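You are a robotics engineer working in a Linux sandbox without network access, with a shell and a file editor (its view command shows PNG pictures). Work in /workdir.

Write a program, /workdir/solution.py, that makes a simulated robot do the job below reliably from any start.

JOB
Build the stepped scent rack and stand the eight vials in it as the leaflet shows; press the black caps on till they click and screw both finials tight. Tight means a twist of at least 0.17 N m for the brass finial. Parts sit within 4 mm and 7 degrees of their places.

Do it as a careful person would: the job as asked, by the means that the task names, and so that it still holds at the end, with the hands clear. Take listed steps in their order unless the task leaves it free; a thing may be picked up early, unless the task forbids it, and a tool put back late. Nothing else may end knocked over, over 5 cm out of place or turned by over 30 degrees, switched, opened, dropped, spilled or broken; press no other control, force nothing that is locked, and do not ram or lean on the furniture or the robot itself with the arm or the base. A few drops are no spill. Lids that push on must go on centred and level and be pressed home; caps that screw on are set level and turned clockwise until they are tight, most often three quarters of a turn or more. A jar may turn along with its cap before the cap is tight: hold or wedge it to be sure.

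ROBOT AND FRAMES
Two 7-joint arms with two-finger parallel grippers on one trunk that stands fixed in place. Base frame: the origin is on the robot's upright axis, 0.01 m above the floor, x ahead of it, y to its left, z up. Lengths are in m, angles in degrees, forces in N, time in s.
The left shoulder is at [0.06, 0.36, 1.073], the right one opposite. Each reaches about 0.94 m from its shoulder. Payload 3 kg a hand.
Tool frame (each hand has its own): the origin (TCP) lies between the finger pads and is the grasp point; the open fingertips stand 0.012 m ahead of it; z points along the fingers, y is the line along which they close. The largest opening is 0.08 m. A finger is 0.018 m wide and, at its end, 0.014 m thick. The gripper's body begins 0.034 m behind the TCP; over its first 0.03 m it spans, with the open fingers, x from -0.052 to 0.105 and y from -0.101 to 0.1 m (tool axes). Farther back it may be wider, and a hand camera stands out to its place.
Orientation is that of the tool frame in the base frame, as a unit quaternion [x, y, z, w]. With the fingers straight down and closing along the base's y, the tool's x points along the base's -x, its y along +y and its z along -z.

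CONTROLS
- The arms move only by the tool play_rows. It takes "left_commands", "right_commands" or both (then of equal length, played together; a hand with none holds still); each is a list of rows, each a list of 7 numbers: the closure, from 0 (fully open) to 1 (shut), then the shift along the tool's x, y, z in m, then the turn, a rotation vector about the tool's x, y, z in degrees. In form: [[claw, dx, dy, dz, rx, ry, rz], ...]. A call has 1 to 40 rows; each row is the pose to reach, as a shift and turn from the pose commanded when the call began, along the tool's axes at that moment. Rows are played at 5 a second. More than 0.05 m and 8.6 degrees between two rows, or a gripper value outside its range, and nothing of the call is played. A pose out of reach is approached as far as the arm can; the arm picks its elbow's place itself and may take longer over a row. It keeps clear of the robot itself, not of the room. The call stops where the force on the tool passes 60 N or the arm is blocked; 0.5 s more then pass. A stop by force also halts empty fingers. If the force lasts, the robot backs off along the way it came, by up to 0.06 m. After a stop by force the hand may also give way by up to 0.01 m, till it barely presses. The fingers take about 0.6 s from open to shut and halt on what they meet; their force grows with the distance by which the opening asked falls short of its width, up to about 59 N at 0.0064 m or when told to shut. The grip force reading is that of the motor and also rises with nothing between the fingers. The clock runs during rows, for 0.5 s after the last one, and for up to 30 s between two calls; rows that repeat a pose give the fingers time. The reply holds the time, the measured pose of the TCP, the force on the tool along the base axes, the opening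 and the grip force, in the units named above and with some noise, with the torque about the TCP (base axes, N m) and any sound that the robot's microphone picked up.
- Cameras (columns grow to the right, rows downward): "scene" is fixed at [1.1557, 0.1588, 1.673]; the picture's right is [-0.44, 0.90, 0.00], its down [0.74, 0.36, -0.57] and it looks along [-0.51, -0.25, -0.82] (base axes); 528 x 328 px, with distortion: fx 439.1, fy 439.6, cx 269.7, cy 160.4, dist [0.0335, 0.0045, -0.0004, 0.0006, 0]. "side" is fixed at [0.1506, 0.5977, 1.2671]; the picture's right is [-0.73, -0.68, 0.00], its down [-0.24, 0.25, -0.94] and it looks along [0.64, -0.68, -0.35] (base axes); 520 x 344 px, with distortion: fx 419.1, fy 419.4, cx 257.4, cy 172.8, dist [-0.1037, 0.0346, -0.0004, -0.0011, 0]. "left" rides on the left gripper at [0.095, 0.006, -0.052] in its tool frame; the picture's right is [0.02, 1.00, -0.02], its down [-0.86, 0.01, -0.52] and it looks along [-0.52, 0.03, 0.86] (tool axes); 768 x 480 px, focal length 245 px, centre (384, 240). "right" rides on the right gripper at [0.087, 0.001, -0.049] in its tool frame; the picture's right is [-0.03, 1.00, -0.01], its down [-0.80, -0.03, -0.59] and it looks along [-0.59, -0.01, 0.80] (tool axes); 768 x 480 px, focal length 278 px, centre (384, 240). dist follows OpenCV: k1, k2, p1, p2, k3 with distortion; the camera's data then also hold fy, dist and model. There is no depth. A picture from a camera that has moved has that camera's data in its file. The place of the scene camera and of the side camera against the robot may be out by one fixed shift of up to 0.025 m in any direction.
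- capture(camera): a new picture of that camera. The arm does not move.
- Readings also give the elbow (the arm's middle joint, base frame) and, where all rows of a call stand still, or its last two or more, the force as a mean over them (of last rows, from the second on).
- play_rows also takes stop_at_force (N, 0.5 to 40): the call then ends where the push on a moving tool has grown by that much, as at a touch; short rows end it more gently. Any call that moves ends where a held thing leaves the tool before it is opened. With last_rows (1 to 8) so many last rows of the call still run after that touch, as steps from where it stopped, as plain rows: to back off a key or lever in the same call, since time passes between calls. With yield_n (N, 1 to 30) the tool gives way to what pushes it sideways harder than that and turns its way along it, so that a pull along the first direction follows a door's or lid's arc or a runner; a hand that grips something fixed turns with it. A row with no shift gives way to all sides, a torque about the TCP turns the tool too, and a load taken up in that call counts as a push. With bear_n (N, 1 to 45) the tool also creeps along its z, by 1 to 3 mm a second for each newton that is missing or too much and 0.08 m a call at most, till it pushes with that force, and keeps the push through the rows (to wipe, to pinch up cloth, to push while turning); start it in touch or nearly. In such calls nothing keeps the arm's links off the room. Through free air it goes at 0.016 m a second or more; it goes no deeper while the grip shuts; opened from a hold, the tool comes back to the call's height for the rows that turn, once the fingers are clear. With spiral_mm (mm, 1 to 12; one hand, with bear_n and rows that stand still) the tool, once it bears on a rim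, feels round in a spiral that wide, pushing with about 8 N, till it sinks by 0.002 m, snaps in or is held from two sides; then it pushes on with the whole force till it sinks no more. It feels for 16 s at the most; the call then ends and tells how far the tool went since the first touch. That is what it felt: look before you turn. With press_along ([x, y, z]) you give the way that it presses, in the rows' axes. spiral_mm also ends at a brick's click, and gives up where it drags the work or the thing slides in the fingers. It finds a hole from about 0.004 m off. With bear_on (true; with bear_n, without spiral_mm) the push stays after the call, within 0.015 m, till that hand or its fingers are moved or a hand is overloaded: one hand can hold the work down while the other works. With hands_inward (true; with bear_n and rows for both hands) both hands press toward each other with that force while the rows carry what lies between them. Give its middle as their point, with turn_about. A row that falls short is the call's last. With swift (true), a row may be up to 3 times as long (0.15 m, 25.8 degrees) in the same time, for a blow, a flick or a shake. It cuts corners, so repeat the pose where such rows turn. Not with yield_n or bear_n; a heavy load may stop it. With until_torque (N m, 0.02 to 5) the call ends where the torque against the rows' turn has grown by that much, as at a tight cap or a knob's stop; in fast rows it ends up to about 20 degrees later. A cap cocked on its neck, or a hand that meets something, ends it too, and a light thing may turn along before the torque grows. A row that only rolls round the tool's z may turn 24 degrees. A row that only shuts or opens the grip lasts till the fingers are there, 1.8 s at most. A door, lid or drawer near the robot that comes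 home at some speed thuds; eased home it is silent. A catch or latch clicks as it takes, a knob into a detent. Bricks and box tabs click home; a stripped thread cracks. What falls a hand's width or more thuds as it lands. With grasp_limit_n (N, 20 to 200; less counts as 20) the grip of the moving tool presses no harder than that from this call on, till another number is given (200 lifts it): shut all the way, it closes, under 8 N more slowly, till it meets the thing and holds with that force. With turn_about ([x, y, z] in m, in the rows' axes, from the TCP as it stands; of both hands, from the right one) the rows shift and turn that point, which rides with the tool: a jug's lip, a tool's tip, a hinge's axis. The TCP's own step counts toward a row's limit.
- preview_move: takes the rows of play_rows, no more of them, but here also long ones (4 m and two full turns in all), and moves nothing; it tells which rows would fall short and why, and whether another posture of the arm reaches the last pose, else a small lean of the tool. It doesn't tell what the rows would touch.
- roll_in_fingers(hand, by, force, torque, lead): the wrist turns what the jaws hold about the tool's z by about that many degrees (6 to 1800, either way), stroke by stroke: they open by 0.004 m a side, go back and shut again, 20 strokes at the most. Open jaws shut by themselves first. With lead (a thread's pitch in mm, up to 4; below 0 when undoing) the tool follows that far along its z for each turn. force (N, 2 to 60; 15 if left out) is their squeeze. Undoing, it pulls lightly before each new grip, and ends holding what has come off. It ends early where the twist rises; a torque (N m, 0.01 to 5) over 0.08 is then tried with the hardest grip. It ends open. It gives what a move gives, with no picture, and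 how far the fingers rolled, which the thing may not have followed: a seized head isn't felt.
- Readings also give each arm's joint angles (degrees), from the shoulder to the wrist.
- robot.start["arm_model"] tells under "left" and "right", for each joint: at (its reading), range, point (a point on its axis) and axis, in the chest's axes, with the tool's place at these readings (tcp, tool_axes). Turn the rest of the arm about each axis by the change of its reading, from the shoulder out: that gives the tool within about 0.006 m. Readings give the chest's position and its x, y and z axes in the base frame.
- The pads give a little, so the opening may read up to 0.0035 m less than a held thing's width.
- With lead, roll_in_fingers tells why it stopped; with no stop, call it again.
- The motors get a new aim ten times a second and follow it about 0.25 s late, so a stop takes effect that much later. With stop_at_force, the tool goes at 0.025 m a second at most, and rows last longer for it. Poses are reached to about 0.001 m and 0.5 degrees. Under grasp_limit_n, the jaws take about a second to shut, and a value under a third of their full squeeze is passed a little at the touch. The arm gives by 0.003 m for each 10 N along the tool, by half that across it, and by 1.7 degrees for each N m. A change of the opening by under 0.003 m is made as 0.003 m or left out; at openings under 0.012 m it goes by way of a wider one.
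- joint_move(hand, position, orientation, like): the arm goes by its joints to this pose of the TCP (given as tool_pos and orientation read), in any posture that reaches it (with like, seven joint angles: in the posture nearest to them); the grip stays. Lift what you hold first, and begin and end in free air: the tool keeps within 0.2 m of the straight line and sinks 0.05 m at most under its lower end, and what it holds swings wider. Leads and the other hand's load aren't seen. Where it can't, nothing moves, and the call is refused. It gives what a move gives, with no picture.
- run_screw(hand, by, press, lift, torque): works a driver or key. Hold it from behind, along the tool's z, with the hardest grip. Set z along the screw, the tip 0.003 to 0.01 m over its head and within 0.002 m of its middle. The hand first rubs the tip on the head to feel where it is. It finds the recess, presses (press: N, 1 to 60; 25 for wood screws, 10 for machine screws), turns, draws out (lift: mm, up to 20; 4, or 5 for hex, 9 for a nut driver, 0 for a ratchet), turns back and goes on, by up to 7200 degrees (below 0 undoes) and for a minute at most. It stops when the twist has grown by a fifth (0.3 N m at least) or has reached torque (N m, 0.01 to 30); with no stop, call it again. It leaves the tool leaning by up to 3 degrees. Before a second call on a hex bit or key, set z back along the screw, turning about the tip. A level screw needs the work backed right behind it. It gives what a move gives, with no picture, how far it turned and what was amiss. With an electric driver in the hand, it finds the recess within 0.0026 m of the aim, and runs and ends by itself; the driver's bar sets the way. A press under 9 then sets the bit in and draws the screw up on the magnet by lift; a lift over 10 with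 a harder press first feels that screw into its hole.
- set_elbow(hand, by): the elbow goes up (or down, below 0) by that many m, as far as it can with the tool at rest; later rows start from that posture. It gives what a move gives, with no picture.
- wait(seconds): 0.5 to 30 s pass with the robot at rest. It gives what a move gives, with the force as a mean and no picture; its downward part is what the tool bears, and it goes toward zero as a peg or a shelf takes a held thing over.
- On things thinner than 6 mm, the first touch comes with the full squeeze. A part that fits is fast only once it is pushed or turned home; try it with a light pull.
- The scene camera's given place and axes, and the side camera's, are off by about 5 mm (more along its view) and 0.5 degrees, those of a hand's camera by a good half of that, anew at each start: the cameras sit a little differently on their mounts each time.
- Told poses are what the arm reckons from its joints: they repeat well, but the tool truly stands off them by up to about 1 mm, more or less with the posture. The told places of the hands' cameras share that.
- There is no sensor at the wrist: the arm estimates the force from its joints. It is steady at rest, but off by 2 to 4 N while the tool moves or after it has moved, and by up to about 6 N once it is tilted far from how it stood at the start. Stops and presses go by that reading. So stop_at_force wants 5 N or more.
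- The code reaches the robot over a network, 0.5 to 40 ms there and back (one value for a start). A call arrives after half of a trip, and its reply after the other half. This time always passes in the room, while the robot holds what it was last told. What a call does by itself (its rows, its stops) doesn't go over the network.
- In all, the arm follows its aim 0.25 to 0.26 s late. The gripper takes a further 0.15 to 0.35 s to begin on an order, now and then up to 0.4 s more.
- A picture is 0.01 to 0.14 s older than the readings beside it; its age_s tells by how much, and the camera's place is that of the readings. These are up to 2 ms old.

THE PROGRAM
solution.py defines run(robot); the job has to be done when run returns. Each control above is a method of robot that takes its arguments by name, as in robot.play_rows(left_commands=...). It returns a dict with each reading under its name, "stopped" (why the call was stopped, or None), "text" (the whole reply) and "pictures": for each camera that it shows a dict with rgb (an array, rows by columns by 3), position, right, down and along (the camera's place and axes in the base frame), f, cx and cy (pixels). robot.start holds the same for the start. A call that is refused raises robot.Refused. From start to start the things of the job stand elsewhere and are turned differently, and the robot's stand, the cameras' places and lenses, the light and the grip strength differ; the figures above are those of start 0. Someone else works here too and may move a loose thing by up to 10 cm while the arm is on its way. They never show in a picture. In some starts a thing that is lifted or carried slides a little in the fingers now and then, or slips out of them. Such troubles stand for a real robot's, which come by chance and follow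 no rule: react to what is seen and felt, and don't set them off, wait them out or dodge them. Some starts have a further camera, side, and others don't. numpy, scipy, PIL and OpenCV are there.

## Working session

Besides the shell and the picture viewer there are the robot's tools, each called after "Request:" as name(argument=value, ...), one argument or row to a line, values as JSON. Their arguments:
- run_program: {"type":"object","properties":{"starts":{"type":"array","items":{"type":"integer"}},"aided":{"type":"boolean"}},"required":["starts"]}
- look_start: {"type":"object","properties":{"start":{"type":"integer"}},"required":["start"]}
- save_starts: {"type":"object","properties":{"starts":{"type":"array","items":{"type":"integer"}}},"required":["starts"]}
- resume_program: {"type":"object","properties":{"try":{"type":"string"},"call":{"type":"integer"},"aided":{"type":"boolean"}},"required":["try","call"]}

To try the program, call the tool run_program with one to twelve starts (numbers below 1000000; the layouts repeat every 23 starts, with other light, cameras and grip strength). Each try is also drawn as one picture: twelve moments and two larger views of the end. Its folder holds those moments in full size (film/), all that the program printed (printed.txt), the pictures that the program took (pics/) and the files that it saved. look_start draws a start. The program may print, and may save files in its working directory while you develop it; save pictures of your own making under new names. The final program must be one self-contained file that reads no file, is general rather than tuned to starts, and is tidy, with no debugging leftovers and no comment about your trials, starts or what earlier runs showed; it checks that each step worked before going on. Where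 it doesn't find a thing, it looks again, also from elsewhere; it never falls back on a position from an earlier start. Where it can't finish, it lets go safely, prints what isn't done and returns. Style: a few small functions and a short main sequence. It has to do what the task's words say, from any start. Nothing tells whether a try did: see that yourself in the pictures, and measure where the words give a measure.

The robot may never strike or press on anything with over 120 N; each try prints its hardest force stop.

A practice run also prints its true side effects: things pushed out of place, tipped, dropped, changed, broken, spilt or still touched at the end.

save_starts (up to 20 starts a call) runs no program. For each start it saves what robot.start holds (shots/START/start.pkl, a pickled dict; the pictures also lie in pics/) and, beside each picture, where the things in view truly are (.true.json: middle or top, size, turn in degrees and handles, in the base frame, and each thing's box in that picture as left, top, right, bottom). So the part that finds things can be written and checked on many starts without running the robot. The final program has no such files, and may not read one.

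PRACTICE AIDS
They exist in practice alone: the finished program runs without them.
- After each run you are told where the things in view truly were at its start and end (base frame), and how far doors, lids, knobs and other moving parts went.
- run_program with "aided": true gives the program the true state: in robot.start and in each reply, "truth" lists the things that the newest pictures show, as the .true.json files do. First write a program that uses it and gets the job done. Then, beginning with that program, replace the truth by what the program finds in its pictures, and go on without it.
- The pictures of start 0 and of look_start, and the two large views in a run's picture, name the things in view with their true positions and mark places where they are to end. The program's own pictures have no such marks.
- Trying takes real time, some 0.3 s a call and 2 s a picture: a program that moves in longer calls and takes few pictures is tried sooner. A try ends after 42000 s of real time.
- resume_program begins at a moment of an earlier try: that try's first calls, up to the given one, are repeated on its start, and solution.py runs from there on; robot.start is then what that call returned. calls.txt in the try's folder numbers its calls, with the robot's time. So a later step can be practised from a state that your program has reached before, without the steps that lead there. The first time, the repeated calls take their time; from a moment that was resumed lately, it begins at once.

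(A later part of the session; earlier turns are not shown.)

```bash
cd /workdir; cat dev/c_*.py dev/d_*.py dev/e_*.py
```

```text
# ---------------------------------------------------------------- pictures

class Eye:
    """What is known of a hand's camera: its mount, the error of the mount, and how it shows the grey mat."""

    def __init__(self, mount):
        self.mount, self.error, self.grey = mount, np.eye(4), np.log([110.0, 103.0, 100.0])


def told_pose(shot):
    left, _, right = np.linalg.svd(np.stack([shot["right"], shot["down"], shot["along"]], 1))
    return rigid(left @ right, shot["position"])


class Picture:
    def __init__(self, shot, eye, opening):
        self.rgb, self.eye, self.hand = np.asarray(shot["rgb"], np.uint8), eye, hand_shape(opening)
        self.smooth = cv2.GaussianBlur(self.rgb.astype(np.float32), (0, 0), 0.6)
        self.focal, self.centre = shot["f"], np.array([shot["cx"], shot["cy"]]) - 0.5
        self.told = told_pose(shot)
        self.tool, self.load = self.told @ inverse(eye.mount), None

    @property
    def pose(self):
        return self.told @ self.eye.error

    def project(self, points):
        seen = apply(inverse(self.pose), points)
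        return self.centre + self.focal * seen[..., :2] / np.maximum(seen[..., 2:], 1e-4)

    def rays(self, pixels):
        return unit(np.insert((pixels - self.centre) / self.focal, 2, 1, -1)) @ self.pose[:3, :3].T

    def flow(self):
        """The edges' strength and doubled direction at each pixel."""
        u, v = (cv2.Sobel(self.smooth, -1, *order) / 4 for order in ((1, 0), (0, 1)))
        scale = (u * u + v * v).sum(2) + (0.08 * (length(self.smooth) + 50)) ** 2
        return cv2.GaussianBlur(np.dstack([(u * u - v * v).sum(2), (2 * u * v).sum(2)]) / scale[..., None], (0, 0), 1.3)

    def sample(self, pixels, image=None):
        image, pixels = self.smooth if image is None else image, np.clip(pixels, -9, 9999).astype(np.float32)
        return cv2.remap(image, pixels, None, cv2.INTER_LINEAR, borderMode=cv2.BORDER_REPLICATE)

    def tint(self, points):
        """Brightness, red over green and green over blue, as logarithms against the mat."""
        light = np.log(self.sample(self.project(points)) + 12) - self.eye.grey
        return light @ np.array([[0.4, 1, 0], [0.4, -1, 1], [0.2, 0, -1]])

    def frames(self, points):
        return (abs(self.project(points) - self.centre) < self.centre - 3).all(-1)

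    def shows(self, points, others=()):
        """Which points are in the frame and hidden neither by the hand nor by the other parts."""
        clear, eye = self.frames(points), self.pose[:3, 3]
        for shape, pose in [(self.hand, self.tool), *((part.shape, part.pose) for part in (*others, self.load) if part)]:
            back = inverse(pose)
            local, local_eye = apply(back, points), apply(back, eye)
            low, high = shape.bounds
            aside = length(np.cross(unit(local - local_eye), (low + high) / 2 - local_eye))
            near = clear & (aside < length(high - low) / 2 + MM)
            clear[near] = ~shape.hides(local[near], local_eye, 0.7 * MM)
        return clear

    def edges(self, pixels, normals, span):
        """Offsets and strengths (0 to 1) of the strongest edges within span pixels along each normal."""
        steps = np.arange(-span - 1, span + 1.1, 0.5)
        line = pixels[:, None] + steps[:, None] * normals[:, None]
        colour = sum(self.sample(line + k * normals[:, None, ::-1] * (1, -1)) for k in (-1.2, 0, 1.2)) / 3
        slope = length(colour[:, 2:] - colour[:, :-2])
        before, here, after = slope[:, :-2], slope[:, 1:-1], slope[:, 2:]
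        contrast = here / (length(colour[:, 2:-2]) + 50) * ((here >= before) & (here > after))
        offsets = steps[2:-2] + np.clip(0.25 * (after - before) / (2 * here - before - after + 1e-6), -0.5, 0.5)
        best = np.argsort(-contrast, 1)[:, :5]
        contrast = np.take_along_axis(contrast, best, 1)
        return np.take_along_axis(offsets, best, 1), contrast ** 2 / (contrast ** 2 + 0.045 ** 2)


def edge_evidence(picture, points, tangents, pivot, play, widest):
    """The edges near an outline, and how far its points move in the picture for each unit of play."""
    pixels = picture.project(points)
    normals = unit(picture.project(points + 1e-4 * tangents) - pixels)[:, ::-1] * (1, -1)
    lever, axes = points - pivot[:3, 3], pivot[:3, :3].T
    moves = [*axes, *(np.cross(axis, lever) for axis in axes), lever]
    rates = np.stack([((picture.project(points + 1e-5 * m) - pixels) * normals).sum(1) / 1e-5 for m in moves], 1) * play
    span = round(min(widest, 3 + 2.2 * np.percentile(length(rates), 80)))
    return (rates, *picture.edges(pixels, normals, span))


def best_step(evidence, starts):
    """The step, in units of play, that lays the outline on the edges, and the share of it that finds an edge."""
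    rates, offsets, strengths = (np.concatenate(column).astype(np.float32) for column in zip(*evidence))
    steps = np.random.default_rng(0).normal(size=(starts, 7)).astype(np.float32) * (np.arange(starts) > 0)[:, None]
    coarsest = max(1.5, 0.35 * np.median(length(rates))) if starts > 1 else 1.3
    for blur in np.geomspace(coarsest, 0.8, 9).tolist():
        miss = offsets - (steps @ rates.T)[..., None]
        match = strengths * np.exp(-0.5 * (miss / blur) ** 2)
        share = match / (match.sum(2, keepdims=True) + 0.25) * min(1.0, 150 / len(rates)) / blur ** 2
        stiffness = (rates.T * share.sum(2)[:, None]) @ rates + np.eye(7, dtype=np.float32)
        steps = steps + np.linalg.solve(stiffness, ((share * miss).sum(2) @ rates - steps)[..., None])[..., 0]
    support = match.max(2).mean(1)
    best = np.argmax(support - 0.004 * (steps ** 2).sum(1))
    return steps[best].astype(float), float(support[best])


def play_of(shift, turn=0.0, growth=0.0):
    """How far a fit may shift (mm), turn (degrees) and grow a part."""
    return np.r_[np.ones(3) * shift * MM, np.ones(3) * np.radians(turn), growth]


def fit(parts, pictures, play, others=(), around=None, radius=1.0):
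    """Moves the parts as one till their outline lies on the pictures' edges; returns the share of it that does."""
    for starts, widest in ((40, 40), (1, 4)):
        pivot, evidence = pose_at(parts[0].middle if around is None else around, yaw_of(parts[0].pose)), []
        for picture in pictures:
            points, tangents = np.concatenate([part.outline(picture, others) for part in parts], 1)
            near = np.flatnonzero(length(points - pivot[:3, 3]) < radius)
            near = near[::1 + (starts > 1) * (len(near) * len(pictures) // 600)]
            if len(near) > 11:
                evidence.append(edge_evidence(picture, points[near], tangents[near], pivot, play, widest))
        if not evidence:
            return 0.0
        step, support = best_step(evidence, starts)
        for part in parts:
            part.pose = pivot @ twist(step * play) @ inverse(pivot) @ part.pose
            if play[6]:
                part.shape = shape_of(part.kind, part.shape.scale * (1 + step[6] * play[6]))
    return support


def shared_features(pictures):
    """For pairs of pictures, the pixels at which both show the same spots."""
    sift, pairs = cv2.SIFT_create(1200), []
    found = [(p, *sift.detectAndCompute(cv2.cvtColor(p.rgb, cv2.COLOR_RGB2GRAY), None)) for p in pictures]
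    for (first, spots, looks), (second, other_spots, other_looks) in itertools.combinations(found, 2):
        matches = [a for a, b in cv2.BFMatcher().knnMatch(looks, other_looks, k=2) if a.distance < 0.75 * b.distance]
        here = np.reshape([spots[m.queryIdx].pt for m in matches], (-1, 2)) - 0.25
        there = np.reshape([other_spots[m.trainIdx].pt for m in matches], (-1, 2)) - 0.25
        sound = (abs(ray_miss(first, here, second, there)) < 8) & (length(here - there) > 4)
        pairs.append((first, here[sound], second, there[sound]))
    return pairs


def ray_miss(first, here, second, there):
    """By how many pixels the rays through matching pixels fail to meet."""
    baseline, a, b = second.pose[:3, 3] - first.pose[:3, 3], first.rays(here), second.rays(there)
    across = np.cross(baseline, a)
    return first.focal * (across * b).sum(1) / (np.hypot(length(across), length(np.cross(baseline, b))) + 1e-9)


def calibrate(eye, pictures):
    """Finds the camera's true mount: its place from the fingers it sees, its aim from the room."""
    pairs, play = shared_features(pictures), play_of(3.0)
    for starts in (40, 1, 1):
        evidence = [edge_evidence(p, apply(p.tool, p.hand.creases[:, 0]), p.hand.creases[:, 1] @ p.tool[:3, :3].T,
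                                  p.tool, play, max(4, starts)) for p in pictures]
        placed = inverse(twist(best_step(evidence, starts)[0] * play)) @ eye.mount @ eye.error

        def misses(turn):
            eye.error = inverse(eye.mount) @ twist(np.r_[0, 0, 0, turn]) @ placed
            return np.concatenate([turn * 100, *(ray_miss(*pair) for pair in pairs)])
        misses(least_squares(misses, np.zeros(3), loss="cauchy", f_scale=0.6, x_scale=0.005).x)


class Part:
    def __init__(self, kind, colour, pose, scale):
        self.kind, self.colour, self.pose, self.shape = kind, colour, pose, shape_of(kind, scale)
        self.name = f"{colour} {kind}"

    @property
    def middle(self):
        return apply(self.pose, self.shape.bounds.mean(0))

    def at(self, x=0.0, y=0.0, z=0.0):
        """The pose of a spot of the part, given in the mm of its shape."""
        return self.pose @ pose_at(np.array([x, y, z]) * self.shape.size)

    def moved(self, pose):
        other = copy.copy(self)
        other.pose = pose
        return other

    def outline(self, picture, others):
        """Points and tangents of the edges that a picture shows of the part."""
        points, tangents = self.shape.outline(apply(inverse(self.pose), picture.pose[:3, 3]))
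        points = apply(self.pose, points)
        seen = picture.shows(points, [other for other in others if other is not self])
        return points[seen], tangents[seen] @ self.pose[:3, :3].T

    def gaps(self, points, most=0.03):
        """Signed distance from the part to each point, as far as it matters."""
        local, (low, high) = apply(inverse(self.pose), points), self.shape.bounds
        near = ((local > low - most) & (local < high + most)).all(-1)
        gaps = np.full(near.shape, most)
        gaps[near] = self.shape.distances(local[near]).min(1, initial=most)
        return gaps

    def gap(self, columns, box, most):
        """The least distance from the part to points that lie in a box, as far as it matters."""
        reach, middle = abs(self.pose[:3, :3]) @ (self.shape.bounds[1] - self.shape.bounds[0]) / 2, self.middle
        if (middle + reach < box[0]).any() or (middle - reach > box[1]).any():
            return most
        local = self.pose[:3, :3].T @ (columns - self.pose[:3, 3:])
        lows, highs = self.shape.boxes.transpose(1, 0, 2)[..., None]
        near = ((local > lows - most) & (local < highs + most)).all(1).any(0)
        return min(most, self.shape.distances(local.T[near]).min()) if near.any() else most


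# ---------------------------------------------------------------- finding things

VIAL_TINTS = {"red": (-0.48, 1.24, 0.08), "orange": (-0.16, 0.7, 0.83), "yellow": (0.17, 0.14, 1.36),
              "green": (-0.37, -0.7, 0.85), "teal": (-0.23, -0.96, 0.1), "blue": (-0.45, -0.24, -0.83),
              "purple": (-0.43, 0.62, -0.75), "pink": (0.29, 0.46, -0.15)}
TINTS = {**VIAL_TINTS, "walnut": (-0.2, 0.39, 0.32), "oak": (-0.17, 0.29, 0.53), "maple": (0.5, 0.08, 0.41),
         "black": (-0.8, 0.03, 0.09), "brass": (-0.05, 0.3, 0.85), "grey": (0, 0, 0), "table": (0.43, 0.22, 0.35)}
ROUND = ("cap", "finial", "vial")


def resemblance(tints, colour):
    wanted = np.array(TINTS[colour])
    spread = np.r_[0.2 + 0.25 * abs(wanted[0]), 0.04, 0.07] + 0.15 * length(wanted[1:])
    return (1 + (tints - wanted) ** 2 @ (2 * spread) ** -2) ** -3


def likeness(pictures, points, colour):
    """How much a grid of points looks like this colour and no other, from all sides (0 to 1)."""
    seen, tints = (np.array([ask(picture, points) for picture in pictures]) for ask in (Picture.frames, Picture.tint))
    like, tints = np.zeros(seen.shape), tints[seen]
    like[seen] = resemblance(tints, colour) / (0.1 + sum(resemblance(tints, each) for each in TINTS))
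    return like.sum(0) / (seen.sum(0) + 0.5)


def edge_votes(pictures, shape, poses):
    """For many poses at once, a rough measure of how well the pictures' edges run along the shape's."""
    points, tangents = shape.outline(inverse(poses[0])[:3, 2] * 0.3)
    few = slice(None, None, 1 + len(points) // 50)
    points, tangents = (each[few] @ poses[:, :3, :3].transpose(0, 2, 1) for each in (points, tangents))
    points, votes, count = points + poses[:, None, :3, 3], 0, 1
    for picture in pictures:
        pixels, seen = picture.project(points), picture.frames(points)
        u, v = unit(picture.project(points + 1e-4 * tangents) - pixels).transpose(2, 0, 1)
        flow = picture.sample(pixels, picture.flow)
        votes, count = votes + (seen * (flow[..., 0] * (v * v - u * u) - flow[..., 1] * 2 * u * v)).mean(1), count + seen.mean(1)
    return votes / count


def rest_poses(part):
    """For each face that the part may rest on, its poses at all headings."""
    low, high = part.shape.bounds
    if part.kind in ROUND:
        lying = pose_at(Z * high[0], 0, 90) @ pose_at(-(low + high) / 2)
        return [[np.eye(4)], [pose_at(yaw=yaw) @ lying for yaw in range(0, 360, 20)]]
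    return [[pose_at(yaw=yaw) for yaw in range(-90, 270 if part.kind == "side" else 90, 6)]]


def candidates(part, pictures, ground, others):
    """Poses on a grid of ground points at which the part's colour fills its shape and edges bound it."""
    cell, size = length(ground[1, 0, :2] - ground[0, 0, :2]), length(np.ptp(part.shape.bounds, axis=0))
    across = np.arange(-round(size / 2 / cell) - 3, round(size / 2 / cell) + 4) * cell
    layer, section = ground + 9 * MM * Z, grid(across, across, [9 * MM])[:, :, 0]
    like = likeness(pictures, layer, part.colour)
    for other in others:
        like[other.gaps(layer) < cell] = 0
    for poses in rest_poses(part):
        zones = [(gap < 0, abs(gap / cell - 2) < 1) for gap in (part.moved(pose).gaps(section) for pose in poses)]
        scores = np.array([cv2.filter2D(like, -1, inside / inside.sum() - 0.9 * rim / rim.sum()) for inside, rim in zones])
        k, i, j = np.unravel_index(np.argsort(-scores, None)[:400 + scores.size // 300], scores.shape)
        poses, places = np.array(poses)[k], ground[i, j]
        poses[:, :3, 3] += places
        merits = np.sqrt(np.maximum(scores[k, i, j], 0) * np.maximum(edge_votes(pictures, part.shape, poses), 0))
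        for _ in range(6):
            best = merits.argmax()
            yield merits[best], poses[best]
            merits[(length(places - places[best]) < 3.5 * cell) & (poses[:, :3, 1] @ poses[best, :3, 1] > 0.5)] = 0


def settle(part, pictures, others):
    """Fits a loose part, which is free to turn only in the ways that its resting face allows."""
    turn = {"base": (0, 0, 3), "side": (1.5, 1, 3)}.get(part.kind, 12 if part.kind in ROUND else (2, 10, 3))
    for _ in range(2):
        support = fit([part], pictures, play_of(4.0, turn, 0.03 * (part.kind == "base")), others)
    if part.kind in ROUND and tilt_of(part.pose) < 20:
        upright = part.moved(pose_at(part.middle - Z * part.shape.bounds.mean(0)[2], yaw_of(part.pose)))
        if fit([upright], pictures, play_of(1.0), [other for other in others if other is not part]) > support - 0.04:
            part.pose = upright.pose
    return support


def search(part, pictures, grounds, others=()):
    """Moves the part to where the pictures show it best; returns how well they do (0 to 1)."""
    others = [other for other in others if other is not part]
    found = sorted((each for ground in grounds for each in candidates(part, pictures, ground, others)), key=lambda c: -c[0])
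    trials = [(merit, part.moved(pose)) for merit, pose in found[:8] if merit >= 0.6 * found[0][0]]
    part.fits = [(settle(trial, pictures, others), merit, trial) for merit, trial in trials]
    support, merit, best = max(part.fits, key=lambda each: each[0] + each[1])
    part.pose, part.shape = best.pose, best.shape
    return support * (merit > 0.1)


def read_leaflet(leaflet, pictures):
    """The colour of the vial in each well, front row first and from right to left."""
    if fit([leaflet], pictures, play_of(4.0, 1.0)) < 0.45:
        raise Trouble("the leaflet's view from above is not seen")
    circle = Shape(1 / MM).ring((0, 0, 0), 9.0).creases[:, 0]
    rings = np.array([circle + (x, y, 0) for (x, _), kind in zip(STEPS, RAILS) for y in WELLS[kind]])
    rings = apply(leaflet.pose, rings * leaflet.shape.size)
    printed, known = np.median(np.hstack([p.tint(rings) for p in pictures]), 1), np.array([*VIAL_TINTS.values()])
    printed, known = ((tints - tints.mean(0)) / tints.std(0) * (0.5, 1, 1) for tints in (printed, known))
    misfit = length(printed[:, None] - known)
    wells, colours = linear_sum_assignment(misfit ** 2)
    leaflet.misfit = misfit[wells, colours], np.sort(misfit)[:, 1]
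    if misfit[wells, colours].max() > 1.2:
        raise Trouble("the leaflet's colours are not clear")
    return [list(VIAL_TINTS)[index] for index in colours]


# ---------------------------------------------------------------- arms

OPEN = 0.08
TOUCH = 6.0  # N


class Arm:
    def __init__(self, robot, name):
        self.robot, self.name, self.sign = robot, name, 1 if name == "left" else -1
        self.shoulder = np.add(robot.start["chest position"], (0.06, 0.36 * self.sign, 0))
        self.home = tool_at(self.shoulder + (0.39, 0.12 * self.sign, 0.07))
        self.read(robot.start)
        self.aim, self.width, self.load = self.pose, min(self.opening, OPEN), None
        self.eye = Eye(inverse(self.pose) @ told_pose(self.shot()))

    def read(self, reply):
        place, turn, self.opening = (reply[f"{self.name}_{key}"] for key in ("tool_pos", "orientation", "opening"))
        self.pose, self.twist = rigid(Rotation.from_quat(turn).as_matrix(), place), reply[f"{self.name}_moment"][2]
        return reply

    def shot(self):
        return self.robot.capture(camera=self.name)["pictures"][self.name]

    def picture(self):
        return Picture(self.shot(), self.eye, round(self.opening, 4))

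    def posture(self, pose):
        """How much reach is left at a tool pose, and the angle of the last joint from the middle of its range."""
        x, y, z = apply(inverse(pose), self.shoulder) + 0.207 * Z
        return 0.713 - math.hypot(z, math.hypot(x, y) - 0.088), wrapped(math.degrees(math.atan2(y, x)) + 45 * self.sign)

    def within_reach(self, pose):
        while self.posture(pose)[0] < 0:
            pose = shifted(pose, 2 * MM * unit((self.shoulder - pose[:3, 3]) * (1, 1, 0)))
        return pose

    def above(self, height):
        return self.within_reach(shifted(self.aim, height * Z))

    def way(self, stations, step=0.04):
        """Tool poses along straight lines through the stations, rolling the way round that the wrist allows."""
        for start, end in zip((self.aim, *stations), stations):
            roll = self.posture(start)[1] - self.posture(end)[1]
            *_, z, w = Rotation.from_matrix((inverse(start) @ end)[:3, :3]).as_quat()
            roll += wrapped(2 * math.degrees(math.atan2(z, w)) - roll)
            rest = inverse(start) @ end @ pose_at(yaw=-roll)
            count = 1 + int(max(length(rest[:3, 3]) / step, length(turn_of(rest) + roll * Z) / 8))
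            for share in np.arange(1, count + 1) / count:
                yield start @ twist(share * np.r_[rest[:3, 3], np.radians(turn_of(rest))]) @ pose_at(yaw=share * roll)

    def play(self, poses, **how):
        """Plays tool poses as rows, keeping track of the pose that the arm is told to hold."""
        steps = [inverse(self.aim) @ pose for pose in poses]
        rows = [np.r_[1 - self.width / OPEN, step[:3, 3], turn_of(step)].tolist() for step in steps]
        reply = self.read(self.robot.play_rows(**{f"{self.name}_commands": rows}, **how))
        self.aim, along = poses[-1], unit(poses[-1][:3, 3] - self.aim[:3, 3])
        if reply["stopped"]:
            self.aim = shifted(self.aim, along * (along @ (self.pose - self.aim)[:3, 3]))
        error = inverse(self.aim) @ self.pose
        trust = 1.0 if not near(self.aim, self.pose, 3 * MM, 2) else 0.0 if how else 0.2
        self.aim = self.aim @ twist(trust * np.r_[error[:3, 3], np.radians(turn_of(error))])
        return reply

    def move(self, *stations):
        poses = [*self.way(stations), stations[-1], stations[-1]]
        for first in range(0, len(poses), 21):
            rows = poses[first:first + 21]
            stopped = self.play(rows)["stopped"]
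            if stopped or not near(self.aim, rows[-1], 5 * MM, 0.5):
                raise Trouble(stopped or "the arm falls short")

    def feel(self, pose, force=TOUCH, step=2 * MM):
        """Goes slowly toward the pose, till the tool pushes with that force."""
        return self.play([*self.way([pose], max(step, length((pose - self.aim)[:3, 3]) / 39))], stop_at_force=force)

    def grip(self, width, force=200):
        self.width = width
        self.play([self.aim], grasp_limit_n=force)
```

```bash
cd /workdir; cat dev/f_*.py; cat dev/dbg.py
```

```text
# ---------------------------------------------------------------- planning

STROKE_STEP = 7.5  # degrees
Grasp = collections.namedtuple("Grasp", "pose width opening cost")
Plan = collections.namedtuple("Plan", "cost arm grasp pick place relay", defaults=[None] * 5)


class Bench:
    """The hands, the parts as last seen, and the fixed things round them."""

    def __init__(self, arms, base):
        self.arms, self.base, self.rack, self.loose, self.tried = arms, base, [base], [], np.zeros((0, 4, 4))
        self.lay_out()

    def lay_out(self):
        self.mat = Part("mat", "grey", self.base.pose, self.base.shape.scale)
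        self.leaflet = Part("leaflet", "white", self.base.pose @ pose_at((0.104, -0.166, 0.036), 0, -60), 0.475)

    @property
    def parts(self):
        return self.rack + self.loose

    def grounds(self, part, cell=3 * MM):
        """A grid of points at which the part may rest, on the mat and on the table round it."""
        points = apply(self.mat.pose, grid(np.arange(-0.2, 0.17, cell), np.arange(-0.47, 0.47, cell), [0])[:, :, 0])
        return [points - Z * np.clip(self.mat.gaps(points), 0, 1)[..., None] + 7 * MM * Z * (part.kind in WELLS)]

    def gaps(self, points, but=None, most=0.03):
        """The least distance from the points to each thing, the mat first."""
        points = np.ascontiguousarray(points.T)
        box = points.min(1) - most, points.max(1) + most
        return np.array([thing.gap(points, box, most) for thing in (self.mat, self.leaflet, *self.parts) if thing is not but])

    def clearance(self, arm, pose):
        """The least distance from the hand and its load at a tool pose to anything else."""
        points = [hand_shape(round(max(arm.opening, arm.width), 3)).skin[::2]]
        points += [apply(arm.load.held, arm.load.shape.skin)] if arm.load else []
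        return self.gaps(apply(pose, np.concatenate(points)), arm.load).min()

    def crowding(self, part, pose, grasp):
        """The cost of how near the hand comes to other things when it holds the part at that pose."""
        hand = hand_shape(grasp.opening).skin
        points = apply(pose @ grasp.pose, hand)
        fingers, body = self.gaps(points[hand[:, 2] > -0.03], part, 4 * MM), self.gaps(points[hand[:, 2] <= -0.03], part, 9 * MM)
        fingers[0] = self.mat.gaps(points[hand[:, 2] > -0.01] + 2 * MM * Z).min()
        repeats = (abs(self.tried - pose @ grasp.pose).sum(1) @ (1, 1, 1, 200) < 1).sum()
        return (np.maximum(1 - fingers / (4 * MM), 0) ** 4 * 12 + np.maximum(1 - body / (9 * MM), 0) ** 4 * 40).sum() + 4 * repeats


def holds_of(part):
    """Where the fingertips may go on a part (mm): spot, heading, width held, room to spare, most lean and cost."""
    if part.kind in WELLS:
        wells = WELLS[part.kind]
        return [((0, (a + b) / 2, 6), yaw, b - a - 25.2, 25.2 - 14 / part.shape.scale, 40, 0)
                for a, b in zip(wells, wells[1:]) for yaw in (0,)]
    if part.kind == "side":
        faces = [((x, 0, 67), yaw, 10, room, 40, abs(x - 30) / 15 + 5 / room)
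                 for x in (30, 54) for yaw in (0, 180) for room in (10, 3.5)]
        return faces + [((28.7, 0, 66), yaw, 62.6, 10, 32, 5) for yaw in (90, 270)]
    levels = {"cap": [(2.5, 16, 0)], "finial": [(3.5, 24.8, 0)], "vial": [(21, 23.8, 0), (41, 12, 1.5)]}[part.kind]
    return [((x, 0, z), 0, width, room, 90, cost + 5 / room + abs(x))
            for z, width, cost in levels for x, room in ((0, 10), (0, 5), (-4, 6), (4, 6))]


def grasps_of(part, holds):
    for spot, yaw, width, room, most, cost in holds:
        for lean in [0] + [sign * angle for angle in (6, 12, 18, 25, 32, 40, 48, 60, 90) for sign in (-1, 1) if angle <= most]:
            tips = 5 * math.cos(math.radians(lean)) + 9 * abs(math.sin(math.radians(lean)))
            pose = tool_at(np.multiply(spot, part.shape.size) + tips * MM * Z, yaw, lean) @ pose_at(-7 * MM * Z)
            grasp = Grasp(pose, width * part.shape.size, round((width + room) * part.shape.size, 4), cost)
            hand = hand_shape(grasp.opening).skin
            if part.gaps(apply(part.pose @ pose, hand[hand[:, 2] < -0.0335]))[abs(hand[hand[:, 2] < -0.0335, 0]) > 0.011].min() > MM:
                yield grasp


def turns_of(part):
    """The turns that leave a part as it is."""
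    return [pose_at(yaw=yaw) for yaw in range(0, 360, 15 if part.kind in ROUND else 180 if part.kind in WELLS else 360)]


def strain(arm, tool):
    """The cost of a tool pose for an arm."""
    spare, wrist = arm.posture(tool)
    spare = min(spare, arm.posture(shifted(tool, 0.03 * Z))[0])
    if spare < 0 or abs(wrist) > 156:
        return math.inf
    return ((180 - tilt_of(tool)) / 18) ** 2 + (wrist / 130) ** 4 + (yaw_of(tool) / 180) ** 2 + math.exp(-spare / 0.01)


def best_turn(bench, arm, part, pose, grasp, bound=40.0):
    """The cheapest of the equal ways to hold the part at a pose: its cost and the turn."""
    best = (math.inf, None)
    for cost, turn in sorted(((strain(arm, pose @ turn @ grasp.pose), turn) for turn in turns_of(part)), key=lambda t: t[0]):
        if cost < min(bound, best[0]):
            best = min(best, (cost + bench.crowding(part, pose @ turn, grasp), turn), key=lambda t: t[0])
    return best


def carries(bench, part, start, goals, weight):
    """For each goal, the cheapest way to take the part there in one grasp."""
    plans = [Plan(math.inf)] * len(goals)
    for grasp in sorted(grasps_of(part, holds_of(part)), key=lambda grasp: grasp.cost - tilt_of(grasp.pose) / 18):
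        for arm in bench.arms:
            first, pick = best_turn(bench, arm, part, start, grasp, min(40, max(plan.cost for plan in plans)))
            for index, goal in enumerate(goals):
                bound = (min(60, plans[index].cost) - first - grasp.cost) / weight
                second, place = best_turn(bench, arm, part, goal, grasp, bound) if bound > 0 else (math.inf, None)
                if second < bound:
                    plans[index] = Plan(first + grasp.cost + weight * second, arm, grasp, pick, goal @ place)
    return plans


def free_spots(bench, part):
    """Some poses on the mat at which the part could be set down, well apart from everything else."""
    spots = []
    for turned in [np.eye(4)] + rest_poses(part)[-1][::5] * (tilt_of(part.pose) > 60):
        for y in (-300, -200, -100, 0, 100, 200, 300):
            poses = [bench.mat.at(x, y + dy, 3) @ turned for x in range(-125, 60, 25) for dy in (-33, 0, 33)]
            rooms = [bench.gaps(apply(pose, part.shape.skin[::3]), part) for pose in poses]
            rooms = [min(gaps[1:]) * (gaps[0] > 2 * MM) - 0.01 * pose[0, 3] for gaps, pose in zip(rooms, poses)]
            if max(rooms) > 4 * MM:
                spots.append(shifted(poses[np.argmax(rooms)], -3 * MM * Z))
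    return spots


def plan_carry(bench, part, goal):
    """The best way to the goal or to a spot from which it is better reached."""
    direct = part.kind not in ROUND or tilt_of(part.pose) < 5
    best = carries(bench, part, part.pose, [goal], 2)[0] if direct else Plan(math.inf)
    if best.cost > 10:
        spots = free_spots(bench, part)
        for plan, spot in sorted(zip(carries(bench, part, part.pose, spots, 1), spots), key=lambda each: each[0].cost):
            if plan.cost + 6 < best.cost:
                rest = 30 if tilt_of(spot) > 60 else carries(bench, part, spot, [goal], 2)[0].cost
                best = min(best, plan._replace(cost=plan.cost + 6 + rest, relay=True), key=lambda each: each.cost)
    if best.arm is None:
        raise Trouble("no hand can get at it")
    return best


def plan_stroke(bench, part):
    """The hand, the grasp and the tool poses of the longest clockwise stroke round a seated finial."""
    options = []
    for grasp, arm in itertools.product(grasps_of(part, holds_of(part)[:1]), bench.arms):
        poses = [part.pose @ pose_at(yaw=-STROKE_STEP * step) for step in range(48)]
        clear = [strain(arm, pose @ grasp.pose) < 9 and arm.posture(pose @ grasp.pose)[0] > 0.012 for pose in poses]
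        handicap = (180 - tilt_of(grasp.pose)) / 8
        if min(sum(clear), 26) - handicap > max((option[0] for option in options), default=0):
            clear = [good and bench.crowding(part, pose, grasp) < 2 for good, pose in zip(clear, poses)]
            for good, steps in itertools.groupby(range(96), lambda step: clear[step % 48]):
                steps = list(steps)
                steps = steps[max(0, len(steps) // 2 - 13):][:26]
                stroke = [shifted(poses[step % 48] @ grasp.pose, Z * (steps[0] - step) * MM / 48) for step in steps]
                if good and len(steps) > 5:
                    options.append((len(steps) - handicap, arm, grasp, stroke))
    if not options:
        raise Trouble("no hand can turn it")
    return max(options, key=lambda option: option[0])[1:]




# ======== development hooks
import pickle, time
np.set_printoptions(precision=1,suppress=True,linewidth=170)
_S={'n':0,'calls':0}
def watch(b): _S['bench']=b
def extra(rep):
    known=('time:','left_','right_','chest','left j','right j')
    t=' | '.join(l for l in rep['text'].split('\n') if not l.startswith(known))
    import re
    return re.sub(r'stopped in row (\d+) \(\w+ hand\): the force on the tool changed by as much as was asked.*?got','touch',t)[:300]
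def note(tag,*a):
    if a and isinstance(a[0],Part):
        p=a[0]; s='%s %.2f'%(p.name,a[1])
        if len(a)>2: s+=' d%s r%s'%((p.middle-a[2].middle)/MM,turn_of(inverse(a[2].pose)@p.pose))
        else: s+=' %s yaw %.1f tilt %.0f'%(p.middle/MM,yaw_of(p.pose),tilt_of(p.pose))
    elif a and isinstance(a[0],Plan):
        pl,part=a; u=part.pose@pl.pick@pl.grasp.pose; v=pl.place@pl.grasp.pose
        s='%s%s %.0f[w%.0f/%.0f %.0f/%.0f>%.0f/%.0f]'%(pl.arm.name,' RELAY' if pl.relay else '',pl.cost,pl.grasp.width*1000,pl.grasp.opening*1000,yaw_of(u),180-tilt_of(u),yaw_of(v),180-tilt_of(v))
    else: s=' '.join(extra(x) if isinstance(x,dict) else str(x) for x in a)
    print('%d/%d'%(_S['calls'],_S['n']),tag,s,flush=True)
_picture=Arm.picture
def _pic(self):
    p=_picture(self); _S['n']+=1; b=_S.get('bench')
    d=dict(png=cv2.imencode('.png',p.rgb)[1],f=p.focal,centre=p.centre,told=p.told,open=self.opening,arm=self.name,eye=(self.eye.mount,self.eye.error,self.eye.grey),call=_S['calls'])
    if b: d.update(parts=[(q.kind,q.colour,q.pose,q.shape.scale) for q in b.parts],rack=len(b.rack),held=[getattr(q,'held',None) for q in b.parts],mat=b.mat.pose)
    pickle.dump(d,open('p%03d.pkl'%_S['n'],'wb'))
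    return p
Arm.picture=_pic
class Done(Exception): pass
def stop_here(arm,part,grasp,tool):
    b=_S['bench']
    pickle.dump(dict(aim=arm.aim,held=part.held,grasp=tuple(grasp),tool=tool,parts=[(q.kind,q.colour,q.pose,q.shape.scale) for q in b.parts]),open('stop.pkl','wb')); raise Done
class Count:
    def __init__(s,r): s.r=r; s.start=r.start; s.Refused=r.Refused
    def __getattr__(s,n):
        def f(**k):
            _S['calls']+=1
            return getattr(s.r,n)(**k)
        return f
_run=run
def run(robot):
    try: _run(Count(robot))
    except Done: pass
    except Exception:
        import traceback; print(traceback.format_exc()[-900:])
    print(' '*3000+'end')
```

```bash
cd /workdir; cat dev/g_*.py
```

```text
# ---------------------------------------------------------------- looking

KIT = [*((kind, "maple") for kind in RAILS), *[("side", "oak")] * 2, *(("vial", colour) for colour in VIAL_TINTS),
       *[("cap", "black")] * 4, *[("finial", "brass")] * 2]
VIEWS = {"right": [((-0.10, -0.27, 0.20), 0, -10), ((-0.05, -0.17, 0.20), -70, -15), ((0.01, -0.15, 0.15), 0, 22),
                   ((-0.12, -0.06, 0.19), 0, -15), ((-0.10, 0.02, 0.20), 75, -5)],
         "left": [((-0.11, 0.17, 0.20), 0, -12), ((-0.07, 0.19, 0.21), 70, -15), ((-0.11, 0.31, 0.19), 0, -10),
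                  ((-0.05, 0.30, 0.20), -85, -10), ((-0.04, 0.20, 0.21), -160, -20)]}
SURE = 0.6  # share of an outline that lies on edges when a part is well seen


def find_base(arms):
    base, pictures = Part("base", "walnut", np.eye(4), 0.96), []
    grounds = [grid(np.arange(0.4, 1.1, 0.008), np.arange(-0.7, 0.7, 0.008), [z])[:, :, 0] for z in np.arange(0.75, 0.92, 0.02)]
    for arm in arms:
        arm.move(arm.home)
    for arm in arms:
        for x, y, z, yaw, lean in ((0.62, 0.38, 1.15, -10, -5), (0.70, 0.2, 1.17, 0, -15), (0.66, 0.02, 1.15, 10, -5)):
            arm.move(tool_at((x, y * arm.sign, z), yaw * arm.sign, lean))
            pictures.append(arm.picture())
        arm.eye.grey = np.log(12 + np.percentile([p.rgb[::8, ::8] for p in pictures[-3:]], 97, (0, 1, 2))) - 0.82
        if search(base, pictures, grounds) > 0.68:
            return base
        arm.move(arm.home)
    raise Trouble("the base is not seen")


def overview(bench, swerve=0.0):
    """Pictures of the whole mat from both hands, which also calibrate their cameras."""
    felt, pictures = apply(bench.mat.pose, grid(np.linspace(-0.13, -0.08, 8), np.linspace(-0.16, 0.32, 40), [0])[:, :, 0]), []
    for arm in bench.arms:
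        own, arm.width = [], OPEN
        for place, yaw, lean in VIEWS[arm.name]:
            own.append(picture_from(bench, arm, bench.mat.pose @ tool_at(place + swerve * 2 * MM * X, yaw + swerve, lean)))
        calibrate(arm.eye, own)
        arm.eye.grey = np.log(12 + np.median(np.concatenate([p.sample(p.project(felt))[p.frames(felt)] for p in own]), 0))
        pictures += own
    return pictures


def take_stock(bench):
    """Finds all loose parts; returns the colours that the leaflet asks for."""
    pictures = overview(bench)
    settle(bench.base, pictures, ())
    bench.lay_out()
    for kind, colour in KIT:
        part = Part(kind, colour, np.eye(4), bench.base.shape.scale)
        support = search(part, pictures, bench.grounds(part), bench.parts)
        note("found", part, support)
        bench.loose.append(part)
    return read_leaflet(bench.leaflet, pictures[2:3])


def park(bench, arm):
    if length((arm.aim - arm.home)[:3, 3]) > 0.02:
        arm.move(arm.above(max(0, bench.mat.pose[2, 3] + 0.22 - arm.aim[2, 3])), arm.home)


def travel(bench, arm, pose):
    """Takes the hand to a pose by the lowest clear way, once the other hand is out of it."""
    for other in bench.arms:
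        if other is not arm:
            park(bench, other)
    room = min(0.02, *(bench.clearance(arm, end) - 2 * MM for end in (arm.aim, pose)))
    lowest = max(arm.aim[2, 3], pose[2, 3])
    for height in (None, *np.arange(lowest, lowest + 0.21, 0.03)):
        stations = [arm.within_reach(shifted(end, Z * (height - end[2, 3]))) for end in (arm.aim, pose) if height] + [pose]
        if all(bench.clearance(arm, each) > room for each in arm.way(stations, 0.02)):
            break
    arm.move(*stations)


def picture_from(bench, arm, view, room=0.01):
    while bench.clearance(arm, arm.within_reach(view)) < room:
        view = shifted(view, 0.01 * Z)
    travel(bench, arm, arm.within_reach(view))
    return arm.picture()


def look(bench, arm, pose, height):
    """Two pictures from above a tool pose, one from each side."""
    arm.width, views = OPEN, [shifted(pose, height * Z + aside * pose[:3, 1]) for aside in (-0.035, 0.035)]
    return [picture_from(bench, arm, view) for view in sorted(views, key=lambda view: length((view - arm.aim)[:3, 3]))]


def find_again(bench, part, pictures):
    """Places a part anew from close pictures; where they miss it, it is sought on the whole bench."""
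    trial, others = part.moved(part.pose), [other for other in bench.parts if other is not part]
    support = settle(trial, pictures, others)
    note("settled", trial, support, part)
    if support > SURE + 0.05 and likeness(pictures, apply(trial.pose, trial.shape.skin)[None], part.colour).mean() > 0.1:
        part.pose = trial.pose
        return
    for swerve in (None, 12, -12):
        pictures = pictures if swerve is None else overview(bench, swerve)
        support = search(trial, pictures, bench.grounds(part), others)
        note("sought", trial, support, part)
        if support > SURE:
            part.pose = trial.pose
            return
    raise Trouble("it is not seen")


class Seat:
    """Where a part goes: down by a depth from one or two mouths, each a spot on a part of the rack."""

    def __init__(self, depth, *mouths):
        self.mouths, self.depth = mouths, depth * mouths[0][0].shape.size

    def pose(self, bench, pictures=()):
        mouths, everything = [], bench.parts
        if pictures:
            support = fit(bench.rack, pictures, play_of((2, 2, 0.7), (0, 0, 1)), everything)
            note("rack", bench.base, support)
        for part, spot in self.mouths:
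            local, others = part.moved(part.pose), [other for other in everything if other is not part]
            if pictures:
                support = fit([local], pictures, play_of((1, 1, 0.3)), others, part.at(*spot)[:3, 3], 0.062 if part is bench.base else 0.025)
                note("mouth", local, support, part)
            mouths.append(local.at(*spot)[:3, 3])
        x, y, _ = mouths[-1] - mouths[0]
        return pose_at(np.mean(mouths, 0) - self.depth * Z, math.degrees(math.atan2(-x, y)) if y else yaw_of(bench.base.pose))


def check_seated(bench, arm, part, seat, proud=0.0):
    """Looks whether the part sits level in its seat, or proud of it by no more than is allowed."""
    pictures = look(bench, arm, arm.aim, 0.02)
    goal = seat.pose(bench, pictures)
    support = settle(part, pictures, bench.parts)
    note("placed", part, support, part.moved(goal))
    x, y, z = part.middle - part.moved(goal).middle
    if support < 0.45 or math.hypot(x, y) > 3 * MM or z > proud + 2 * MM or tilt_of(part.pose) > 6:
        raise Trouble("it does not sit in its place")


# ---------------------------------------------------------------- handling

HOPS = [np.zeros(3)] + [pose_at(yaw=yaw)[:3, 0] * radius * MM for radius, yaws in (
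    (1.1, (0, 180, 90, 270)), (1.7, (45, 225, 135, 315)), (2.3, (0, 180))) for yaw in yaws]
PROUD = {"cap": 2 * MM, "finial": 5.6 * MM}  # how far above its seat a part rests before it is fastened
TIGHT = 0.19  # N m


def lower(arm, pose, slack, hops):
    """Lowers the tool to a pose by touch; where it is caught early, it hops aside and tries again."""
    for index, hop in enumerate(hops):
        if index:
            arm.move(shifted(arm.aim, 2 * MM * Z), shifted(pose, hop + Z * (arm.aim[2, 3] - pose[2, 3] + 2 * MM)))
        reply = arm.feel(shifted(pose, hop), step=3 * MM)
        note("lower", index, (arm.pose - pose)[:3, 3] / MM, reply)
        if arm.pose[2, 3] - pose[2, 3] < slack:
            return True
    return False


def approach(bench, part, goal):
    """Plans a carry and brings the hand over the part, till a close look bears the plan out."""
    for _ in range(5):
        plan, before = plan_carry(bench, part, goal), part.pose
        note("plan", plan, part)
        find_again(bench, part, look(bench, plan.arm, part.pose @ plan.pick @ plan.grasp.pose, 0.055))
        if near(before, part.pose, 5 * MM, 8):
            return plan
    raise Trouble("it does not stay in one place")


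def reach_round(bench, arm, grasp, tool):
    """Lowers the open fingers round a part."""
    bench.tried = np.concatenate([bench.tried, [tool]])
    arm.width = grasp.opening
    travel(bench, arm, shifted(tool, 0.03 * Z))
    if not lower(arm, tool, 2.5 * MM, HOPS[:5]):
        raise Trouble("the fingers do not get round it")


def check_grip(arm, grasp):
    if not -4 * MM < arm.opening - grasp.width < 1.5 * MM:
        raise Trouble("the fingers do not hold it")


def pick(bench, part, plan):
    arm, grasp, tool = plan.arm, plan.grasp, part.pose @ plan.pick @ plan.grasp.pose
    reach_round(bench, arm, grasp, tool)
    arm.grip(0, 30 if part.kind == "vial" else 200)
    note("grip", round(arm.opening / MM, 1), round(grasp.width / MM, 1))
    check_grip(arm, grasp)
    x, _, z = (inverse(arm.pose) @ tool)[:3, 3]
    arm.load, part.held, part.taken = part, pose_at((x, 0, z)) @ inverse(grasp.pose), part.pose @ plan.pick
    arm.move(arm.above(0.03))


def feel_load(part, picture):
    """Corrects how the part lies in the fingers, in case it has slid."""
    view, kept, slid = copy.copy(picture), part.moved(part.held), part.moved(part.held)
    view.told, view.tool = view.eye.mount, np.eye(4)
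    support = fit([kept], [view], play_of((0.15, 0.7, 0.5), 0.2), around=np.zeros(3))
    note("held", kept, support, part.moved(part.held))
    better = [fit([slid], [view], play_of((1.5, 1, 4), (0.5, 7, 0.5)), around=np.zeros(3)) for _ in range(2)][-1]
    before, after = (view.project(apply(pose, part.shape.skin)) for pose in (part.held, slid.pose))
    has_slid = better > support + 0.02 and length(after - before).mean() > 3
    if has_slid: note("slid", slid, better, part.moved(part.held))
    part.held = slid.pose if has_slid else kept.pose
    picture.load = part.moved(picture.tool @ part.held)


def hover(bench, arm, place, depth=0.0):
    """Brings the load over a place; returns a picture of both."""
    picture = picture_from(bench, arm, shifted(place @ inverse(arm.load.held), (depth + 0.022) * Z), 2 * MM)
    feel_load(arm.load, picture)
    return picture


def set_down(arm, place, depth=0.0, proud=0.0):
    """Lowers the load to a place that lies a depth under its mouth; returns whether it got there."""
    tool = place @ inverse(arm.load.held)
    arm.move(shifted(tool, (depth + 0.018) * Z), shifted(tool, (depth + 4 * MM) * Z))
    return lower(arm, shifted(tool, -3 * MM * Z), 3 * MM + min(proud + 4 * MM, (proud + depth) / 2 or 1), HOPS if depth else HOPS[:1])


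def release(arm, room=0.008):
    if arm.load and arm.opening > 3 * MM:
        arm.load.pose = arm.pose @ arm.load.held
    arm.load = None
    arm.grip(min(OPEN, arm.opening + room))
    arm.move(arm.above(0.035))


def put_back(bench, arm):
    """Frees a hand after a failed step: what it still holds goes back to where it was taken from."""
    if arm.load and arm.opening > 3 * MM:
        arm.move(arm.above(0.03))
        hover(bench, arm, arm.load.taken)
        set_down(arm, arm.load.taken)
    if arm.width == 0 or bench.clearance(arm, arm.aim) < 0.01:
        release(arm)


def insert(bench, arm, seat, turn):
    """Puts the load into its seat, looking anew whenever it does not go in."""
    for _ in range(3):
        picture = hover(bench, arm, seat.pose(bench) @ turn, seat.depth)
        if set_down(arm, seat.pose(bench, [picture]) @ turn, seat.depth, PROUD.get(arm.load.kind, 0)):
            return
        arm.move(arm.above(0.02))
    raise Trouble("it does not go into its place")


def press_home(arm):
    for force in (12, 20, 30, 40):
        reply = arm.feel(shifted(arm.aim, -0.02 * Z), force)
        note("press", force, reply)
        if "snap" in reply["text"] or "click" in reply["text"]:
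            return


def carry(bench, part, seat):
    """Takes the part to its seat, by way of free spots where one grasp will not do; returns the hand."""
    for _ in range(4):
        goal = seat.pose(bench)
        plan = approach(bench, part, goal)
        pick(bench, part, plan)
        if plan.relay:
            hover(bench, plan.arm, plan.place)
            set_down(plan.arm, plan.place)
        else:
            insert(bench, plan.arm, seat, inverse(goal) @ plan.place)
            if part.kind == "cap":
                press_home(plan.arm)
        release(plan.arm, plan.grasp.opening - plan.arm.opening)
        if not plan.relay:
            return plan.arm
    raise Trouble("no hand gets it to its place")


def turn_once(arm, grasp, stroke):
    """One stroke of screwing; returns how many steps it turned and the twist that the finial held at its end."""
    free, done = arm.twist, len(stroke) - 1
    arm.grip(0)
    check_grip(arm, grasp)
    if arm.play(stroke[1:], until_torque=TIGHT + 0.03)["stopped"]:
        done = int(np.argmin([length(turn_of(inverse(pose) @ arm.pose)) for pose in stroke]))
        for done in range(done + 1, min(done + 6, len(stroke))):
            arm.play(stroke[done - 1:done + 1])
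            if arm.twist - free > TIGHT + 0.06:
                break
    held = arm.twist
    arm.grip(grasp.opening)
    return done, held - arm.twist


def screw_tight(bench, part):
    """Turns a finial that sits on its pin, stroke by stroke, till it holds against the twist asked for."""
    arm, grasp, stroke = plan_stroke(bench, part)
    note("stroke", arm.name, len(stroke), round(yaw_of(stroke[0])), round(180 - tilt_of(stroke[0])))
    reach_round(bench, arm, grasp, stroke[0])
    turned = 0
    while turned < 7.5 * 360:
        steps, twist_held = turn_once(arm, grasp, stroke)
        turned += max(steps, 4) * STROKE_STEP
        if steps < len(stroke) - 1 or twist_held > 0.1: note("twist", turned, steps, round(twist_held, 2), "torque")
        if twist_held > TIGHT:
            arm.move(arm.above(0.035))
            return arm
        arm.play(stroke[steps::-1])
    raise Trouble("it does not get tight")


def put_in(bench, part, seat):
    check_seated(bench, carry(bench, part, seat), part, seat, PROUD.get(part.kind, 0))


def tighten(bench, part, seat):
    part.pose = pose_at(np.r_[part.pose[:2, 3], seat.pose(bench)[2, 3]])
    check_seated(bench, screw_tight(bench, part), part, seat, -0.5 * MM)


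def persist(step, tries, bench, part, seat):
    """Does a step, freeing the hands and starting over where it fails."""
    for left in reversed(range(tries)):
        try:
            return step(bench, part, seat)
        except Trouble as trouble:
            note("TROUBLE", f"{part.name}: {trouble}")
            for arm in bench.arms:
                put_back(bench, arm)
            if not left:
                raise Trouble(f"{part.name}: {trouble}") from None


def mount(bench, kind, seat, colour=None):
    """Fits the handiest loose part of that kind into the seat."""
    choice = [part for part in bench.loose if part.kind == kind and colour in (None, part.colour)]
    part = min(choice, key=lambda part: carries(bench, part, part.pose, [seat.pose(bench)], 2)[0].cost)
    note("==", part.name)
    persist(put_in, 3, bench, part, seat)
    if kind == "finial":
        persist(tighten, 2, bench, part, seat)
    part.pose = seat.pose(bench)
    bench.loose.remove(part)
    bench.rack.append(part)
    return part


def build(bench, colours):
    sides = [mount(bench, "side", Seat(BASE_TOP - SLOT_FLOOR, (bench.base, (0, y, BASE_TOP)))) for y in (-SPAN, SPAN)]
    pins = [[(side, (x, 0, top + PIN)) for side in sides] for x, top in STEPS]
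    rails = [mount(bench, RAILS[step], Seat(PIN, *pins[step])) for step in (0, 1)]
    for pin in pins[0] + pins[1]:
        mount(bench, "cap", Seat(PIN - RAIL_TOP, pin))
    rails.append(mount(bench, RAILS[2], Seat(PIN, *pins[2])))
    for pin in pins[2]:
        mount(bench, "finial", Seat(PIN - RAIL_TOP, pin))
    wells = [(rail, (0, y, RAIL_TOP)) for rail in rails for y in WELLS[rail.kind]]
    for well, colour in sorted(zip(wells, colours), key=lambda each: -rails.index(each[0][0])):
        mount(bench, "vial", Seat(RAIL_TOP - WELL_FLOOR, well), colour)


def run(robot):
    arms = [Arm(robot, "right"), Arm(robot, "left")]
    bench = Bench(arms, find_base(arms))
    watch(bench)
    build(bench, take_stock(bench))
    for arm in arms:
        park(bench, arm)
    note("DONE")
```

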